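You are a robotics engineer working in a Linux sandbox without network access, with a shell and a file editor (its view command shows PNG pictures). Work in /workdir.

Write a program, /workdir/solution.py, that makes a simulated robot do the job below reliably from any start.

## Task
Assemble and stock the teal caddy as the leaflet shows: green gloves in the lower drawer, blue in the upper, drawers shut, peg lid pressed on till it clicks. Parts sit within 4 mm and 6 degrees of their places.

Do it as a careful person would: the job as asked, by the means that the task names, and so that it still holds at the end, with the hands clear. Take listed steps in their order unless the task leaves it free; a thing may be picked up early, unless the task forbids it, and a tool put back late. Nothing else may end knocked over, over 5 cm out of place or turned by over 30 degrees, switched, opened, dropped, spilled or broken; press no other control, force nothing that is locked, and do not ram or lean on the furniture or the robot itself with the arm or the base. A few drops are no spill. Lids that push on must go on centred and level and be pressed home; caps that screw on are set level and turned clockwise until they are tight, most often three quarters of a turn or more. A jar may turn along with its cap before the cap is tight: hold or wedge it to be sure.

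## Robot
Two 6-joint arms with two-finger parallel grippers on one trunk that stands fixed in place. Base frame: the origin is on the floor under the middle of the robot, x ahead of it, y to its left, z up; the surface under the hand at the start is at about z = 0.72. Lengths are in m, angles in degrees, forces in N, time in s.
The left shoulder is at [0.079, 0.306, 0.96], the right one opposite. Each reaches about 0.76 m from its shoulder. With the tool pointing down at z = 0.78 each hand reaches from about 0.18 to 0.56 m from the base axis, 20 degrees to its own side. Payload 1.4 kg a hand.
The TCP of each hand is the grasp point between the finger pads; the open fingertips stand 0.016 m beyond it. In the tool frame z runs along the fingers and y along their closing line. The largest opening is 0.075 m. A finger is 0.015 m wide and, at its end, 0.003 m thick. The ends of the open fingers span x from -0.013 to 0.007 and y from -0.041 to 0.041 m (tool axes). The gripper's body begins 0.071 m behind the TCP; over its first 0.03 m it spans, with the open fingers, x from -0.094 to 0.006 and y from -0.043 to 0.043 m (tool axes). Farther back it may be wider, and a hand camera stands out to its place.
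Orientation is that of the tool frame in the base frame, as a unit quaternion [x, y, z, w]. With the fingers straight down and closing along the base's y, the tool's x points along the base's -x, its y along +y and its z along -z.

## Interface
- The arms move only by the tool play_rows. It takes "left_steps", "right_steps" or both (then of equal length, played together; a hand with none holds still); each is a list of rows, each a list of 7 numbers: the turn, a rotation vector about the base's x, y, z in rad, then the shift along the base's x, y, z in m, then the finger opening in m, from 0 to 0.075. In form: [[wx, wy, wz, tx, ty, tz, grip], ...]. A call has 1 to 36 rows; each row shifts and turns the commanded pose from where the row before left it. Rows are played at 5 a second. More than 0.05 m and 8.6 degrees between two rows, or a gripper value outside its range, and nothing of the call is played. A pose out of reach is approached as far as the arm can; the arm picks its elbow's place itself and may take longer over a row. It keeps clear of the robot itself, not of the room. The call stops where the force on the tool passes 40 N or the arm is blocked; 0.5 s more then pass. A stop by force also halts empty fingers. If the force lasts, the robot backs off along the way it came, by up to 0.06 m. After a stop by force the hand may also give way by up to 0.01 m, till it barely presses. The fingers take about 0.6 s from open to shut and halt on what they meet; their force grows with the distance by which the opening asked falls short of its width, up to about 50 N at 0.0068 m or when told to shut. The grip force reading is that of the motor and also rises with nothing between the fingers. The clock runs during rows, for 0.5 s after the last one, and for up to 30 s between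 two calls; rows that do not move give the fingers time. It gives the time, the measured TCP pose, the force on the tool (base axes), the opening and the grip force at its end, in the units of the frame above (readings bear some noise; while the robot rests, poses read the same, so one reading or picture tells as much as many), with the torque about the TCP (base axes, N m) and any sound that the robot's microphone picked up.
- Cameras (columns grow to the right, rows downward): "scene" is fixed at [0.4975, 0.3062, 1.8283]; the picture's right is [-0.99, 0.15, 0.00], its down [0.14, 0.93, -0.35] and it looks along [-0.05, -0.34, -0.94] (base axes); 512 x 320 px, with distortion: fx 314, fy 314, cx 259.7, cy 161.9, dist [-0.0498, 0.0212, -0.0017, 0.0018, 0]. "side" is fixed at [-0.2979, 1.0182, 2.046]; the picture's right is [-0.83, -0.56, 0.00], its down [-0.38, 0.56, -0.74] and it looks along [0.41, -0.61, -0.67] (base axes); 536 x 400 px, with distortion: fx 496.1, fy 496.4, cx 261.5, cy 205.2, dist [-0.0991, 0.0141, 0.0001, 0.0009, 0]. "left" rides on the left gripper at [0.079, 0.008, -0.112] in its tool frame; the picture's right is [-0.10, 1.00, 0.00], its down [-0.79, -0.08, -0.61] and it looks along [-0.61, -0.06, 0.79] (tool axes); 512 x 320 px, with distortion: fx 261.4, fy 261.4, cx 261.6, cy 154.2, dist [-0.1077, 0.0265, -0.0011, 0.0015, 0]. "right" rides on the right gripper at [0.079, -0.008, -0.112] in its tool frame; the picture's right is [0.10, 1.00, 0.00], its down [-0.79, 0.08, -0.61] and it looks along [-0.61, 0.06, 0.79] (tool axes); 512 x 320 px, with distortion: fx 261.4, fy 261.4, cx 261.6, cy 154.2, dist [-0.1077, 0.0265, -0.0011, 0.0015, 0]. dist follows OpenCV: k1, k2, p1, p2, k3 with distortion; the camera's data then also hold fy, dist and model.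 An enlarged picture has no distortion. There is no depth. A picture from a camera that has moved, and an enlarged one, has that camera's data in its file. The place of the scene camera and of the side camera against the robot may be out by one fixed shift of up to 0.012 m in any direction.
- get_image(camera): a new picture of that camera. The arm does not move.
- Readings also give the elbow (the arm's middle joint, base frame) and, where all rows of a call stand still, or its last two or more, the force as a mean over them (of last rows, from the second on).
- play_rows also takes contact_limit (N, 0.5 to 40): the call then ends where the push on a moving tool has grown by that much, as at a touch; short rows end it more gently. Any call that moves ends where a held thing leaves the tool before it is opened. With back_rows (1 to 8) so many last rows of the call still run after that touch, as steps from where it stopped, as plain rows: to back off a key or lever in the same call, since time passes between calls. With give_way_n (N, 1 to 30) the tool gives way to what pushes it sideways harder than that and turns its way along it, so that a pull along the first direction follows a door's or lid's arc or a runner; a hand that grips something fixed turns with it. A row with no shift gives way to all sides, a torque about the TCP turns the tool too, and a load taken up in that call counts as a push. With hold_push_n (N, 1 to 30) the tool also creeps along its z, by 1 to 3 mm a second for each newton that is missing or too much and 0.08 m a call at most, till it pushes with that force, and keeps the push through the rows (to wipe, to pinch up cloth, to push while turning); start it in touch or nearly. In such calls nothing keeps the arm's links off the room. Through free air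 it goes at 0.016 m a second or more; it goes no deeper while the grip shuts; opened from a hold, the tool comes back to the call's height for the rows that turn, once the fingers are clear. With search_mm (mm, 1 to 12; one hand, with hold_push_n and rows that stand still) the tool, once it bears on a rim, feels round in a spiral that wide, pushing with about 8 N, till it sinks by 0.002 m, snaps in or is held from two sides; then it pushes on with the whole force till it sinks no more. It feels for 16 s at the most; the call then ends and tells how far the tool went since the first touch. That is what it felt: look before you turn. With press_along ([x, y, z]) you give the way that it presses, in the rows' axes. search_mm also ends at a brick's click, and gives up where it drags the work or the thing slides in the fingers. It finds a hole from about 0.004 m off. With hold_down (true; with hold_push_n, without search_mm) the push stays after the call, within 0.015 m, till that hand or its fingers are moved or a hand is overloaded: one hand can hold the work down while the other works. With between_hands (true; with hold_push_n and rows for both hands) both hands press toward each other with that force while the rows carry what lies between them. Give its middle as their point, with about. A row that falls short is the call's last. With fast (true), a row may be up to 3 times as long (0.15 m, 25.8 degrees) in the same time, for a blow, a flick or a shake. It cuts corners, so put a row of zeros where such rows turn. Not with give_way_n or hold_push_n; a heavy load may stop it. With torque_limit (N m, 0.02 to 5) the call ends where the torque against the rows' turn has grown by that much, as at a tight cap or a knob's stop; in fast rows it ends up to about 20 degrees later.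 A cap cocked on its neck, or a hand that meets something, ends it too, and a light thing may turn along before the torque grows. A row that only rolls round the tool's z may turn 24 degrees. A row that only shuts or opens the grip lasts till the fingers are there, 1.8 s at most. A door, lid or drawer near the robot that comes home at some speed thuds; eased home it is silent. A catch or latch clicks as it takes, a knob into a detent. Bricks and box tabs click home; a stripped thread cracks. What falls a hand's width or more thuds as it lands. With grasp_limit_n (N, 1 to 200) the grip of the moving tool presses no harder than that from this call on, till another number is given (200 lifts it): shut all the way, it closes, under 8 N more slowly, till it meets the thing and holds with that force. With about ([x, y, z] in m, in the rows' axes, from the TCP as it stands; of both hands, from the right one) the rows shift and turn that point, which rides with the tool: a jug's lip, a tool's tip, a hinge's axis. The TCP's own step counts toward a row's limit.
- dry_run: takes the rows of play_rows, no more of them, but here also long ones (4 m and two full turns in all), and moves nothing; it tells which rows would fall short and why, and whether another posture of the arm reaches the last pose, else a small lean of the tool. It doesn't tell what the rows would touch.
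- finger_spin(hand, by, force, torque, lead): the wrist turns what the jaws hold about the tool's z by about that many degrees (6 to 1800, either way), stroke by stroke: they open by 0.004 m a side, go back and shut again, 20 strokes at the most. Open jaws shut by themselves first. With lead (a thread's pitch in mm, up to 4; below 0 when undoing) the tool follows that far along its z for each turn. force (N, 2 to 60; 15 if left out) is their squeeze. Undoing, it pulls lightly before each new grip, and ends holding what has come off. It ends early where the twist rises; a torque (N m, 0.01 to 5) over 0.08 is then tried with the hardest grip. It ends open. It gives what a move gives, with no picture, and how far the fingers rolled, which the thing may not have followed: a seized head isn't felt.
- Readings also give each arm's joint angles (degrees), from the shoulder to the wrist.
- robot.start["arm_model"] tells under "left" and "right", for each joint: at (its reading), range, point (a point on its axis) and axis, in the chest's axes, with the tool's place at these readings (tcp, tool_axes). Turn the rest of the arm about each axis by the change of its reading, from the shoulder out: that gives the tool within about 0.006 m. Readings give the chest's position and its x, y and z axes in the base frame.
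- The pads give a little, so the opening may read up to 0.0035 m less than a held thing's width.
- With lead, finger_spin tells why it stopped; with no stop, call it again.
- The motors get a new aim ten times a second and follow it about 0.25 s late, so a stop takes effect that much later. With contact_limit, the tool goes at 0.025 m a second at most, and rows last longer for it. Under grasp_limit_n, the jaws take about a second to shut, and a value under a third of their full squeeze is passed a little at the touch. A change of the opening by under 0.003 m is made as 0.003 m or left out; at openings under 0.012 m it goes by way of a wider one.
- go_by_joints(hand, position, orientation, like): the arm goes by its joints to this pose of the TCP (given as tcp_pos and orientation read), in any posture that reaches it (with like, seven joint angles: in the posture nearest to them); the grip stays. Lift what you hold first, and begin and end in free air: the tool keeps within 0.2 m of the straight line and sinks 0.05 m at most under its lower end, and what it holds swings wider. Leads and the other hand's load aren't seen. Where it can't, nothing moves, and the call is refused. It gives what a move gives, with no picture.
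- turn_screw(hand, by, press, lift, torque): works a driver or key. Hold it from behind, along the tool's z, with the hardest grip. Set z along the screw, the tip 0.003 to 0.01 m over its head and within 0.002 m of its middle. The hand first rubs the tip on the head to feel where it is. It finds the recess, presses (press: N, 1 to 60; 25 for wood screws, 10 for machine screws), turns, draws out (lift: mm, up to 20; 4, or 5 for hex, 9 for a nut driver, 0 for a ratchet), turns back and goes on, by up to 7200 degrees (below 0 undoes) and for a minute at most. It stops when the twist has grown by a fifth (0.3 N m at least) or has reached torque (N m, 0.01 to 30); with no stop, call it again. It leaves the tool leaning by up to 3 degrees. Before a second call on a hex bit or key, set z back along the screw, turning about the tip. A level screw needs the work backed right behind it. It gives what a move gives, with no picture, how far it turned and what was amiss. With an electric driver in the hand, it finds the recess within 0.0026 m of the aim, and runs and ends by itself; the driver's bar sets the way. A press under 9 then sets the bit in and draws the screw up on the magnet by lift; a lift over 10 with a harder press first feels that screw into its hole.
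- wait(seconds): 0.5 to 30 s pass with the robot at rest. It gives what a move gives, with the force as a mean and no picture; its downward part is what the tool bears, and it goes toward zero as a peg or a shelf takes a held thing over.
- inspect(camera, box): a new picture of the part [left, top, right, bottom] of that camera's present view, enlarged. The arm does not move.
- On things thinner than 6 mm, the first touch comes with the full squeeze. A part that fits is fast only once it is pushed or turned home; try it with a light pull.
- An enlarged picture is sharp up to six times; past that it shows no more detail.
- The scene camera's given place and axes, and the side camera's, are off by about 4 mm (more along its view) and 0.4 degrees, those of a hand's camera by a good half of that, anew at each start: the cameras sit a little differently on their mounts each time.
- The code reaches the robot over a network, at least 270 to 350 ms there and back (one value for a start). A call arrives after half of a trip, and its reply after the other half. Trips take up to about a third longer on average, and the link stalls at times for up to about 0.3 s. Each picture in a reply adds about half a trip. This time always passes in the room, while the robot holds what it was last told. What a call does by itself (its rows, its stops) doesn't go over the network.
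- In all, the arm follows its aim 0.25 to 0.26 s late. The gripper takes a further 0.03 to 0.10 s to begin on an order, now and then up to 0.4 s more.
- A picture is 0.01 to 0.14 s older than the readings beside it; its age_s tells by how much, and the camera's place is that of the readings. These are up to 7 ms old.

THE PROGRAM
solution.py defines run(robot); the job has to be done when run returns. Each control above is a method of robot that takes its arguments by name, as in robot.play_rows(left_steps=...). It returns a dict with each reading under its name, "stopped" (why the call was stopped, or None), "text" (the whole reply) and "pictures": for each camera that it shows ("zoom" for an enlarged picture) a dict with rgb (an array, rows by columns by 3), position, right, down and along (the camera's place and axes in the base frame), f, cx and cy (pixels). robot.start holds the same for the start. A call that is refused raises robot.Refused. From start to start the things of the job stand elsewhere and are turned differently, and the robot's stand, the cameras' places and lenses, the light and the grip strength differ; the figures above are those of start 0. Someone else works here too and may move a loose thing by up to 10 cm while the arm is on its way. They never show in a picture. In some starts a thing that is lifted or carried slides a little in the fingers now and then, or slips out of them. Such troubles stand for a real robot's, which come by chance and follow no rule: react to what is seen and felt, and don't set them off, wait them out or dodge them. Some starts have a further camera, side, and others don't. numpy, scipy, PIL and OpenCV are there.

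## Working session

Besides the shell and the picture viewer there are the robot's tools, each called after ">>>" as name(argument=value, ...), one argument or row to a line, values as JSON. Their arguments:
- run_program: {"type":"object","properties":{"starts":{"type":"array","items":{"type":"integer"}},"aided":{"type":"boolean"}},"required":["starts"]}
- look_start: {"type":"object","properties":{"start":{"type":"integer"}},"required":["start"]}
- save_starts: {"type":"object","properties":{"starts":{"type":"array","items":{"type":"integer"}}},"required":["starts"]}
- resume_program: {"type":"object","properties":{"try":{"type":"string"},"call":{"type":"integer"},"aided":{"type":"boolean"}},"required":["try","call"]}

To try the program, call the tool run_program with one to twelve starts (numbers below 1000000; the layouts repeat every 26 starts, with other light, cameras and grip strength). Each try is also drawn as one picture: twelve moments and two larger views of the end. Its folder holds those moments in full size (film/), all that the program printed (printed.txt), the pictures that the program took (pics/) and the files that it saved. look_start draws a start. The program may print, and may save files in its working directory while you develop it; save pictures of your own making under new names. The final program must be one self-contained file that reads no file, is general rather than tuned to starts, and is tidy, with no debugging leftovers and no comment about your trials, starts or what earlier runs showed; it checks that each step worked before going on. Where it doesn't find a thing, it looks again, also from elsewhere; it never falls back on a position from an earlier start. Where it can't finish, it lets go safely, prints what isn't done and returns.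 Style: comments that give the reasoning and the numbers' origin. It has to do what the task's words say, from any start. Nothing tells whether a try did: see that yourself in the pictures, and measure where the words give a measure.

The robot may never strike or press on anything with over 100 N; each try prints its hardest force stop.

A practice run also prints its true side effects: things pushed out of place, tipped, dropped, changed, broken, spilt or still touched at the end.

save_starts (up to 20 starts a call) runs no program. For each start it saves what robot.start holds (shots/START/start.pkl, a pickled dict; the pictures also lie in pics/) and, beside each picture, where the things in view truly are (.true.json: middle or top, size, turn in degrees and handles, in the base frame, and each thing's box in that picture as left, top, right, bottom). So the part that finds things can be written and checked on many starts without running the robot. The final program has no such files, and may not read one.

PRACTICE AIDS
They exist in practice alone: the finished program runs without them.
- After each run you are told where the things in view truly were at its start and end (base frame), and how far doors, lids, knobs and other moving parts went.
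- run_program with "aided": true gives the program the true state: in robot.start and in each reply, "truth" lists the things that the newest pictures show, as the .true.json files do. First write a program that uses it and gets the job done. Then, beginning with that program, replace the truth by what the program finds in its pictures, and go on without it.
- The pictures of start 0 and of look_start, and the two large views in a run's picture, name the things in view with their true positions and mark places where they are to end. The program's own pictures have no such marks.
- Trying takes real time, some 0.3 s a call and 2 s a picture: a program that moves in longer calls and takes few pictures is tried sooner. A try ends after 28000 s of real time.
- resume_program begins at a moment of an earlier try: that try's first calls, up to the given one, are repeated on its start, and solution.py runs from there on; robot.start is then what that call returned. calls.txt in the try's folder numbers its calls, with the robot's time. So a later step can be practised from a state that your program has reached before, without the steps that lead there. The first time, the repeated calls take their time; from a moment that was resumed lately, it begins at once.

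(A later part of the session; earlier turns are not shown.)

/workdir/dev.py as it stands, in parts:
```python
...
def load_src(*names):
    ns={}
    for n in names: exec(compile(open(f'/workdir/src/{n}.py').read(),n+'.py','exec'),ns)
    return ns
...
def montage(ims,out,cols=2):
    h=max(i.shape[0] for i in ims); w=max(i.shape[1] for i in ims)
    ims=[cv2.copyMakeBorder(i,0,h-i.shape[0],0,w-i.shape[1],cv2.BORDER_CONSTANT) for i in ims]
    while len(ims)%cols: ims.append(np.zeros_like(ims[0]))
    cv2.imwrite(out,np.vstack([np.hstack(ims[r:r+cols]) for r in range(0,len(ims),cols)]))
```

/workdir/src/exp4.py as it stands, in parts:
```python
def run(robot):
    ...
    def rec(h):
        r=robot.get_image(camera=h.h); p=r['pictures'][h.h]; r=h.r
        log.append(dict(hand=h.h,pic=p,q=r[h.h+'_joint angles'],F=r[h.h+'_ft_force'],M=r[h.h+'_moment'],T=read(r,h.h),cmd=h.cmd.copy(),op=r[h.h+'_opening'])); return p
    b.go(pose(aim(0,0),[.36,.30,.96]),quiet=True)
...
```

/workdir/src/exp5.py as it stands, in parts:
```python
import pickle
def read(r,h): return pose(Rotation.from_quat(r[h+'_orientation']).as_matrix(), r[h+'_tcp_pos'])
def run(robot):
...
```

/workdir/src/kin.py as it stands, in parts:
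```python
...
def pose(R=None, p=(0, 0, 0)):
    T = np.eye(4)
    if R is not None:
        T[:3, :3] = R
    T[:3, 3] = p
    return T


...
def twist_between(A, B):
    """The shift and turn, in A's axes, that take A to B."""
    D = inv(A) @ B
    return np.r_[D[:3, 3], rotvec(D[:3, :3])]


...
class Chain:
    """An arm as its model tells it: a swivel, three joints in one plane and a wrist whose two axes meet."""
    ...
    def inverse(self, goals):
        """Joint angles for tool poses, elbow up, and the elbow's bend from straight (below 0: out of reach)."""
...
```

>>> run_program(
  starts=[0,2,3,7,10,19],
  aided=true,
)

```text
start 0: the program ran to its end; ended at 71 s after 49 calls; force stops 0; side effects: none; picture: runs/010_start0/film.png
truly, at the start (base frame, m): long divider middle [0.62, -0.26, 0.753], turned 0.0 degrees; short divider middle [0.455, -0.12, 0.747], turned -90.0 degrees; short divider middle [0.455, -0.162, 0.747], turned -90.0 degrees; short divider middle [0.455, -0.204, 0.747], turned -90.0 degrees; white drawer middle [0.615, 0.27, 0.746], turned -90.0 degrees; white drawer middle [0.615, 0.143, 0.746], turned -90.0 degrees; green glove bundle middle [0.43, 0.275, 0.734], turned -90.0 degrees; blue glove bundle middle [0.43, 0.18, 0.734], turned -90.0 degrees; plaster tape roll middle [0.405, 0.1, 0.736], turned -90.0 degrees; pink lotion bottle middle [0.48, -0.385, 0.78], turned -90.0 degrees; red dressing carton middle [0.48, -0.305, 0.764], turned -90.0 degrees; brown antiseptic bottle middle [0.395, -0.255, 0.763], turned -90.0 degrees; yellow cotton bud tub middle [0.395, -0.32, 0.764], turned -90.0 degrees; purple gauze roll middle [0.395, -0.39, 0.761], turned -90.0 degrees; peg lid middle [0.625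, -0.36, 0.746], turned -90.0 degrees; grey parts tray middle [0.53, -0.055, 0.729], turned -90.0 degrees
truly, at the end (base frame, m): long divider middle [0.62, -0.26, 0.753], turned 0.0 degrees; short divider middle [0.455, -0.12, 0.747], turned -90.0 degrees; short divider middle [0.455, -0.162, 0.747], turned -90.0 degrees; short divider middle [0.455, -0.204, 0.747], turned -90.0 degrees; white drawer middle [0.615, 0.27, 0.746], turned -90.0 degrees; white drawer middle [0.615, 0.143, 0.746], turned -90.0 degrees; green glove bundle middle [0.43, 0.275, 0.734], turned -90.0 degrees; blue glove bundle middle [0.43, 0.18, 0.734], turned -90.0 degrees; plaster tape roll middle [0.405, 0.1, 0.736], turned -90.0 degrees; pink lotion bottle middle [0.48, -0.385, 0.78], turned -90.0 degrees; red dressing carton middle [0.48, -0.305, 0.764], turned -90.0 degrees; brown antiseptic bottle middle [0.395, -0.255, 0.763], turned -90.0 degrees; yellow cotton bud tub middle [0.395, -0.32, 0.764], turned -90.0 degrees; purple gauze roll middle [0.395, -0.39, 0.761], turned -90.0 degrees; peg lid middle [0.625, -0.36, 0.746], turned -90.0 degrees; grey parts tray middle [0.53, -0.055, 0.729], turned -90.0 degrees
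[177  78] [309 298] (320, 512, 3) 1.4378980891719746 280.6 121.2 [0. 0. 0.]

start 2: the program crashed; ended at 3 s after 2 calls; force stops 0; side effects: none; picture: runs/010_start2/film.png
truly, at the start (base frame, m): long divider middle [0.67, -0.36, 0.753], turned 0.0 degrees; short divider middle [0.505, -0.22, 0.747], turned -90.0 degrees; short divider middle [0.505, -0.262, 0.747], turned -90.0 degrees; short divider middle [0.505, -0.304, 0.747], turned -90.0 degrees; white drawer middle [0.665, 0.17, 0.746], turned -90.0 degrees; white drawer middle [0.665, 0.043, 0.746], turned -90.0 degrees; green glove bundle middle [0.48, 0.175, 0.734], turned -90.0 degrees; blue glove bundle middle [0.48, 0.08, 0.734], turned -90.0 degrees; plaster tape roll middle [0.455, 0.0, 0.736], turned -90.0 degrees; pink lotion bottle middle [0.53, -0.485, 0.78], turned -90.0 degrees; red dressing carton middle [0.53, -0.405, 0.764], turned -90.0 degrees; brown antiseptic bottle middle [0.445, -0.355, 0.763], turned -90.0 degrees; yellow cotton bud tub middle [0.445, -0.42, 0.764], turned -90.0 degrees; purple gauze roll middle [0.445, -0.49, 0.761], turned -90.0 degrees; peg lid middle [0.675, -0.46, 0.746], turned -90.0 degrees
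truly, at the end (base frame, m): long divider middle [0.67, -0.36, 0.753], turned 0.0 degrees; short divider middle [0.505, -0.22, 0.747], turned -90.0 degrees; short divider middle [0.505, -0.262, 0.747], turned -90.0 degrees; short divider middle [0.505, -0.304, 0.747], turned -90.0 degrees; white drawer middle [0.665, 0.17, 0.746], turned -90.0 degrees; white drawer middle [0.665, 0.043, 0.746], turned -90.0 degrees; green glove bundle middle [0.48, 0.175, 0.734], turned -90.0 degrees; blue glove bundle middle [0.48, 0.08, 0.734], turned -90.0 degrees; plaster tape roll middle [0.455, 0.0, 0.736], turned -90.0 degrees; pink lotion bottle middle [0.53, -0.485, 0.78], turned -90.0 degrees; red dressing carton middle [0.53, -0.405, 0.764], turned -90.0 degrees; brown antiseptic bottle middle [0.445, -0.355, 0.763], turned -90.0 degrees; yellow cotton bud tub middle [0.445, -0.42, 0.764], turned -90.0 degrees; purple gauze roll middle [0.445, -0.49, 0.761], turned -90.0 degrees; peg lid middle [0.675, -0.46, 0.746], turned -90.0 degrees
Traceback (most recent call last):
  File "solution.py", line 157, in run
    ld=[t for t in S['truth'] if t['name']=='grey parts tray'][0]['centre']
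       ~~~~~~~~~~~~~~~~~~~~~~~~~~~~~~~~~~~~~~~~~~~~~~~~~~~~~~~^^^
IndexError: list index out of range

start 3: the program ran to its end; ended at 72 s after 49 calls; force stops 0; side effects: none; picture: runs/010_start3/film.png
truly, at the start (base frame, m): long divider middle [0.62, -0.31, 0.753], turned 0.0 degrees; short divider middle [0.455, -0.17, 0.747], turned -90.0 degrees; short divider middle [0.455, -0.212, 0.747], turned -90.0 degrees; short divider middle [0.455, -0.254, 0.747], turned -90.0 degrees; white drawer middle [0.615, 0.22, 0.746], turned -90.0 degrees; white drawer middle [0.615, 0.093, 0.746], turned -90.0 degrees; green glove bundle middle [0.43, 0.225, 0.734], turned -90.0 degrees; blue glove bundle middle [0.43, 0.13, 0.734], turned -90.0 degrees; plaster tape roll middle [0.405, 0.05, 0.736], turned -90.0 degrees; pink lotion bottle middle [0.48, -0.435, 0.78], turned -90.0 degrees; red dressing carton middle [0.48, -0.355, 0.764], turned -90.0 degrees; brown antiseptic bottle middle [0.395, -0.305, 0.763], turned -90.0 degrees; yellow cotton bud tub middle [0.395, -0.37, 0.764], turned -90.0 degrees; purple gauze roll middle [0.395, -0.44, 0.761], turned -90.0 degrees; peg lid middle [0.625, -0.41, 0.746], turned -90.0 degrees; grey parts tray middle [0.53, -0.105, 0.729], turned -90.0 degrees
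truly, at the end (base frame, m): long divider middle [0.62, -0.31, 0.753], turned 0.0 degrees; short divider middle [0.455, -0.17, 0.747], turned -90.0 degrees; short divider middle [0.455, -0.212, 0.747], turned -90.0 degrees; short divider middle [0.455, -0.254, 0.747], turned -90.0 degrees; white drawer middle [0.615, 0.22, 0.746], turned -90.0 degrees; white drawer middle [0.615, 0.093, 0.746], turned -90.0 degrees; green glove bundle middle [0.43, 0.225, 0.734], turned -90.0 degrees; blue glove bundle middle [0.43, 0.13, 0.734], turned -90.0 degrees; plaster tape roll middle [0.405, 0.05, 0.736], turned -90.0 degrees; pink lotion bottle middle [0.48, -0.435, 0.78], turned -90.0 degrees; red dressing carton middle [0.48, -0.355, 0.764], turned -90.0 degrees; brown antiseptic bottle middle [0.395, -0.305, 0.763], turned -90.0 degrees; yellow cotton bud tub middle [0.395, -0.37, 0.764], turned -90.0 degrees; purple gauze roll middle [0.395, -0.44, 0.761], turned -90.0 degrees; peg lid middle [0.625, -0.41, 0.746], turned -90.0 degrees; grey parts tray middle [0.53, -0.105, 0.729], turned -90.0 degrees
[175 102] [385 268] (320, 512, 3) 1.8990253411306044 216.9 114.5 [0. 0. 0.]

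start 7: the program crashed; ended at 3 s after 2 calls; force stops 0; side effects: none; picture: runs/010_start7/film.png
truly, at the start (base frame, m): long divider middle [0.67, -0.21, 0.753], turned 0.0 degrees; short divider middle [0.505, -0.07, 0.747], turned -90.0 degrees; short divider middle [0.505, -0.112, 0.747], turned -90.0 degrees; short divider middle [0.505, -0.154, 0.747], turned -90.0 degrees; white drawer middle [0.665, 0.32, 0.746], turned -90.0 degrees; white drawer middle [0.665, 0.193, 0.746], turned -90.0 degrees; green glove bundle middle [0.48, 0.325, 0.734], turned -90.0 degrees; blue glove bundle middle [0.48, 0.23, 0.734], turned -90.0 degrees; plaster tape roll middle [0.455, 0.15, 0.736], turned -90.0 degrees; pink lotion bottle middle [0.53, -0.335, 0.78], turned -90.0 degrees; red dressing carton middle [0.53, -0.255, 0.764], turned -90.0 degrees; brown antiseptic bottle middle [0.445, -0.205, 0.763], turned -90.0 degrees; yellow cotton bud tub middle [0.445, -0.27, 0.764], turned -90.0 degrees; purple gauze roll middle [0.445, -0.34, 0.761], turned -90.0 degrees; peg lid middle [0.675, -0.31, 0.746], turned -90.0 degrees
truly, at the end (base frame, m): long divider middle [0.67, -0.21, 0.753], turned 0.0 degrees; short divider middle [0.505, -0.07, 0.747], turned -90.0 degrees; short divider middle [0.505, -0.112, 0.747], turned -90.0 degrees; short divider middle [0.505, -0.154, 0.747], turned -90.0 degrees; white drawer middle [0.665, 0.32, 0.746], turned -90.0 degrees; white drawer middle [0.665, 0.193, 0.746], turned -90.0 degrees; green glove bundle middle [0.48, 0.325, 0.734], turned -90.0 degrees; blue glove bundle middle [0.48, 0.23, 0.734], turned -90.0 degrees; plaster tape roll middle [0.455, 0.15, 0.736], turned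 -90.0 degrees; pink lotion bottle middle [0.53, -0.335, 0.78], turned -90.0 degrees; red dressing carton middle [0.53, -0.255, 0.764], turned -90.0 degrees; brown antiseptic bottle middle [0.445, -0.205, 0.763], turned -90.0 degrees; yellow cotton bud tub middle [0.445, -0.27, 0.764], turned -90.0 degrees; purple gauze roll middle [0.445, -0.34, 0.761], turned -90.0 degrees; peg lid middle [0.675, -0.31, 0.746], turned -90.0 degrees
Traceback (most recent call last):
  File "solution.py", line 157, in run
    ld=[t for t in S['truth'] if t['name']=='grey parts tray'][0]['centre']
       ~~~~~~~~~~~~~~~~~~~~~~~~~~~~~~~~~~~~~~~~~~~~~~~~~~~~~~~^^^
IndexError: list index out of range

start 10: the program ran to its end; ended at 70 s after 49 calls; force stops 0; side effects: none; picture: runs/010_start10/film.png
truly, at the start (base frame, m): long divider middle [0.57, -0.21, 0.753], turned 0.0 degrees; short divider middle [0.405, -0.07, 0.747], turned -90.0 degrees; short divider middle [0.405, -0.112, 0.747], turned -90.0 degrees; short divider middle [0.405, -0.154, 0.747], turned -90.0 degrees; white drawer middle [0.565, 0.32, 0.746], turned -90.0 degrees; white drawer middle [0.565, 0.193, 0.746], turned -90.0 degrees; green glove bundle middle [0.38, 0.325, 0.734], turned -90.0 degrees; blue glove bundle middle [0.38, 0.23, 0.734], turned -90.0 degrees; plaster tape roll middle [0.355, 0.15, 0.736], turned -90.0 degrees; pink lotion bottle middle [0.43, -0.335, 0.78], turned -90.0 degrees; red dressing carton middle [0.43, -0.255, 0.764], turned -90.0 degrees; brown antiseptic bottle middle [0.345, -0.205, 0.763], turned -90.0 degrees; yellow cotton bud tub middle [0.345, -0.27, 0.764], turned -90.0 degrees; purple gauze roll middle [0.345, -0.34, 0.761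], turned -90.0 degrees; peg lid middle [0.575, -0.31, 0.746], turned -90.0 degrees; grey parts tray middle [0.48, -0.005, 0.729], turned -90.0 degrees
truly, at the end (base frame, m): long divider middle [0.57, -0.21, 0.753], turned 0.0 degrees; short divider middle [0.405, -0.07, 0.747], turned -90.0 degrees; short divider middle [0.405, -0.112, 0.747], turned -90.0 degrees; short divider middle [0.405, -0.154, 0.747], turned -90.0 degrees; white drawer middle [0.565, 0.32, 0.746], turned -90.0 degrees; white drawer middle [0.565, 0.193, 0.746], turned -90.0 degrees; green glove bundle middle [0.38, 0.325, 0.734], turned -90.0 degrees; blue glove bundle middle [0.38, 0.23, 0.734], turned -90.0 degrees; plaster tape roll middle [0.355, 0.15, 0.736], turned -90.0 degrees; pink lotion bottle middle [0.43, -0.335, 0.78], turned -90.0 degrees; red dressing carton middle [0.43, -0.255, 0.764], turned -90.0 degrees; brown antiseptic bottle middle [0.345, -0.205, 0.763], turned -90.0 degrees; yellow cotton bud tub middle [0.345, -0.27, 0.764], turned -90.0 degrees; purple gauze roll middle [0.345, -0.34, 0.761], turned -90.0 degrees; peg lid middle [0.575, -0.31, 0.746], turned -90.0 degrees; grey parts tray middle [0.48, -0.005, 0.729], turned -90.0 degrees
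[117  88] [376 301] (320, 512, 3) 1.4772455089820358 276.5 110.1 [0. 0. 0.]

start 19: the program crashed; ended at 3 s after 2 calls; force stops 0; side effects: none; picture: runs/010_start19/film.png
truly, at the start (base frame, m): long divider middle [0.67, -0.31, 0.753], turned 0.0 degrees; short divider middle [0.505, -0.17, 0.747], turned -90.0 degrees; short divider middle [0.505, -0.212, 0.747], turned -90.0 degrees; short divider middle [0.505, -0.254, 0.747], turned -90.0 degrees; white drawer middle [0.665, 0.22, 0.746], turned -90.0 degrees; white drawer middle [0.665, 0.093, 0.746], turned -90.0 degrees; green glove bundle middle [0.48, 0.225, 0.734], turned -90.0 degrees; blue glove bundle middle [0.48, 0.13, 0.734], turned -90.0 degrees; plaster tape roll middle [0.455, 0.05, 0.736], turned -90.0 degrees; pink lotion bottle middle [0.53, -0.435, 0.78], turned -90.0 degrees; red dressing carton middle [0.53, -0.355, 0.764], turned -90.0 degrees; brown antiseptic bottle middle [0.445, -0.305, 0.763], turned -90.0 degrees; yellow cotton bud tub middle [0.445, -0.37, 0.764], turned -90.0 degrees; purple gauze roll middle [0.445, -0.44, 0.761], turned -90.0 degrees; peg lid middle [0.675, -0.41, 0.746], turned -90.0 degrees
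truly, at the end (base frame, m): long divider middle [0.67, -0.31, 0.753], turned 0.0 degrees; short divider middle [0.505, -0.17, 0.747], turned -90.0 degrees; short divider middle [0.505, -0.212, 0.747], turned -90.0 degrees; short divider middle [0.505, -0.254, 0.747], turned -90.0 degrees; white drawer middle [0.665, 0.22, 0.746], turned -90.0 degrees; white drawer middle [0.665, 0.093, 0.746], turned -90.0 degrees; green glove bundle middle [0.48, 0.225, 0.734], turned -90.0 degrees; blue glove bundle middle [0.48, 0.13, 0.734], turned -90.0 degrees; plaster tape roll middle [0.455, 0.05, 0.736], turned -90.0 degrees; pink lotion bottle middle [0.53, -0.435, 0.78], turned -90.0 degrees; red dressing carton middle [0.53, -0.355, 0.764], turned -90.0 degrees; brown antiseptic bottle middle [0.445, -0.305, 0.763], turned -90.0 degrees; yellow cotton bud tub middle [0.445, -0.37, 0.764], turned -90.0 degrees; purple gauze roll middle [0.445, -0.44, 0.761], turned -90.0 degrees; peg lid middle [0.675, -0.41, 0.746], turned -90.0 degrees
Traceback (most recent call last):
  File "solution.py", line 157, in run
    ld=[t for t in S['truth'] if t['name']=='grey parts tray'][0]['centre']
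       ~~~~~~~~~~~~~~~~~~~~~~~~~~~~~~~~~~~~~~~~~~~~~~~~~~~~~~~^^^
IndexError: list index out of range
```

```bash
cd /workdir; cat > /tmp/hys.py <<'EOF'
import sys; sys.path.insert(0,'/workdir')
from dev import *
ns=load_src('kin'); globals().update(ns)
def read(r,h): return pose(Rotation.from_quat(r[h+'_orientation']).as_matrix(), r[h+'_tcp_pos'])
import matplotlib; matplotlib.use('Agg'); import matplotlib.pyplot as plt
fig,ax=plt.subplots(6,6,figsize=(20,13))
row=0
for s in (0,3,10):
    am,log=pickle.load(open(f'runs/010_start{s}/log.pkl','rb'))
    for h in ('left','right'):
        c=Chain(am[h],pose(None,[0,0,.96]))
        qc=np.degrees(c.inverse(np.array([l[1][h] for l in log]))[0]); qr=np.degrees(c.inverse(np.array([read(l[2],h) for l in log]))[0])
        for j in range(6):
            ax[row,j].plot(qc[1:,j]-qc[1,j],'.-',lw=.7); ax[row,j].plot(qr[1:,j]-qc[1,j],'.-',lw=.7)
        row+=1
        if s==0 and h=='right':
            for l in log[:14]: print(l[0],twist_between(l[1][h],read(l[2],h))*np.r_[[1000]*3,[57.3]*3],l[2][h+'_ft_force'],l[2][h+'_joint angles'],l[2]['clock'])
plt.tight_layout(); plt.savefig('v/a.png',dpi=90)
EOF
python3 /tmp/hys.py
```

```text
Traceback (most recent call last):
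  File "/tmp/hys.py", line 5, in <module>
    import matplotlib; matplotlib.use('Agg'); import matplotlib.pyplot as plt
    ^^^^^^^^^^^^^^^^^
ModuleNotFoundError: No module named 'matplotlib'
```

```bash
cd /workdir; cat >> dev.py <<'EOF'
def plot(series,w=320,h=200,title='',xy=False):
    im=np.full((h,w,3),255,np.uint8); cols=[(200,0,0),(0,0,220),(0,150,0),(0,140,200),(150,0,150),(0,0,0)]
    S=[np.asarray(s,float) if xy else np.c_[np.arange(len(s)),s] for s in series]; A=np.vstack(S); lo,hi=A.min(0),A.max(0); hi=np.maximum(hi,lo+1e-9)
    f=lambda P:np.c_[8+(P[:,0]-lo[0])/(hi[0]-lo[0])*(w-16),h-8-(P[:,1]-lo[1])/(hi[1]-lo[1])*(h-28)].round().astype(np.int32)
    z=f(np.zeros((1,2)))[0]; cv2.line(im,(0,int(z[1])),(w,int(z[1])),(200,200,200)); cv2.line(im,(int(z[0]),0),(int(z[0]),h),(200,200,200))
    for s,c in zip(S,cols):
        P=f(s)
        if not xy: cv2.polylines(im,[P],False,c,1,cv2.LINE_AA)
        for p in P: cv2.circle(im,tuple(map(int,p)),2,c,-1)
    cv2.putText(im,f'{title} x[{lo[0]:.2f},{hi[0]:.2f}] y[{lo[1]:.2f},{hi[1]:.2f}]',(2,12),0,.4,(0,0,0)); return im
EOF
cat > /tmp/hys.py <<'EOF'
import sys; sys.path.insert(0,'/workdir')
from dev import *
ns=load_src('kin'); globals().update(ns)
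def read(r,h): return pose(Rotation.from_quat(r[h+'_orientation']).as_matrix(), r[h+'_tcp_pos'])
ims=[]
for s in (0,3,10):
    am,log=pickle.load(open(f'runs/010_start{s}/log.pkl','rb'))
    for h in ('left','right'):
        c=Chain(am[h],pose(None,[0,0,.96]))
        qc=np.degrees(c.inverse(np.array([l[1][h] for l in log]))[0]); qr=np.degrees(c.inverse(np.array([read(l[2],h) for l in log]))[0])
        for j in range(6):
            ims.append(plot([np.c_[(qc[2:,j]-qr[1:-1,j]).clip(-3,3),qc[2:,j]-qr[2:,j]]],xy=True,title=f'{h[0]}{j}',w=300,h=170))
        if s==0 and h=='right':
            for l in log[:14]: print(l[0],twist_between(l[1][h],read(l[2],h))*np.r_[[1000]*3,[57.3]*3],l[2][h+'_ft_force'],l[2][h+'_joint angles'],l[2]['clock'])
montage(ims,'v/a.png',6)
EOF
python3 /tmp/hys.py
```

```text
park [-0.71  0.21 -2.01 -0.01 -0.29  0.36] [0.2, 1.1, 0.6] [-45.1, -16.2, 0.0, 121.6, 64.3, 90.0, 0.3] 2.1
base [ 1.79 -0.1   0.82 -0.22  0.34  0.07] [-4.5, -1.0, -0.1] [15.4, 17.0, 0.0, 107.9, 21.2, 98.5, 12.8] 6.2
r [ 0.39 -0.89  1.18 -0.17 -0.24  0.3 ] [-1.8, -0.8, -0.6] [15.5, 17.6, 0.0, 106.8, 21.9, 98.7, 12.4] 7.4
wait [ 0.39 -0.89  1.18 -0.17 -0.35  0.3 ] [-0.9, -0.2, -0.5] [15.5, 17.6, 0.0, 106.7, 21.9, 98.7, 12.4] 10.2
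r [-1.27 -1.67  0.67 -0.16 -0.34  0.19] [-2.4, 0.5, -0.4] [16.0, 17.9, 0.0, 106.3, 22.8, 100.2, 10.9] 11.6
r [ 1.51  0.68  2.29  0.37  0.37 -0.24] [3.1, 1.0, -0.8] [16.2, 17.5, 0.0, 107.3, 21.6, 99.7, 12.7] 12.8
r [ 1.39 -0.84  0.31  0.27 -0.01 -0.23] [-0.6, -0.2, -0.4] [14.5, 17.5, 0.0, 106.5, 23.4, 96.4, 14.9] 14.1
r [ 0.72  1.13 -0.1   0.01  0.23  0.09] [0.8, 0.5, 0.8] [14.2, 17.4, 0.0, 107.5, 22.1, 98.0, 8.6] 15.3
r [-0.64 -1.19 -0.93  0.33 -0.03  0.03] [-3.7, -1.5, -0.3] [15.6, 19.3, 0.0, 104.0, 24.5, 96.0, 13.9] 16.5
r [ 1.33  0.5   1.32 -0.43  0.37  0.04] [3.0, 1.8, -0.1] [15.4, 15.6, 0.0, 109.3, 20.8, 99.0, 12.6] 17.8
r [ 0.49 -1.7   0.23  0.05  0.23 -0.2 ] [0.0, 0.0, -0.4] [11.9, 15.3, 0.0, 112.6, 13.3, 97.7, 10.1] 19.0
r [-0.56 -0.35 -0.6  -0.06 -0.21  0.28] [-0.7, 0.4, 0.7] [15.6, 16.5, 0.0, 108.1, 21.1, 98.6, 13.1] 20.2
wait [-0.56 -0.45 -0.6  -0.21 -0.21  0.2 ] [-0.3, -0.8, 0.0] [15.6, 16.5, 0.0, 108.1, 21.1, 98.6, 13.0] 23.1
r [ 1.55 -0.71 -0.72  0.19  0.16 -0.26] [-0.5, -0.9, -0.5] [14.7, 17.6, 0.0, 107.9, 20.6, 96.0, 14.4] 24.3
```

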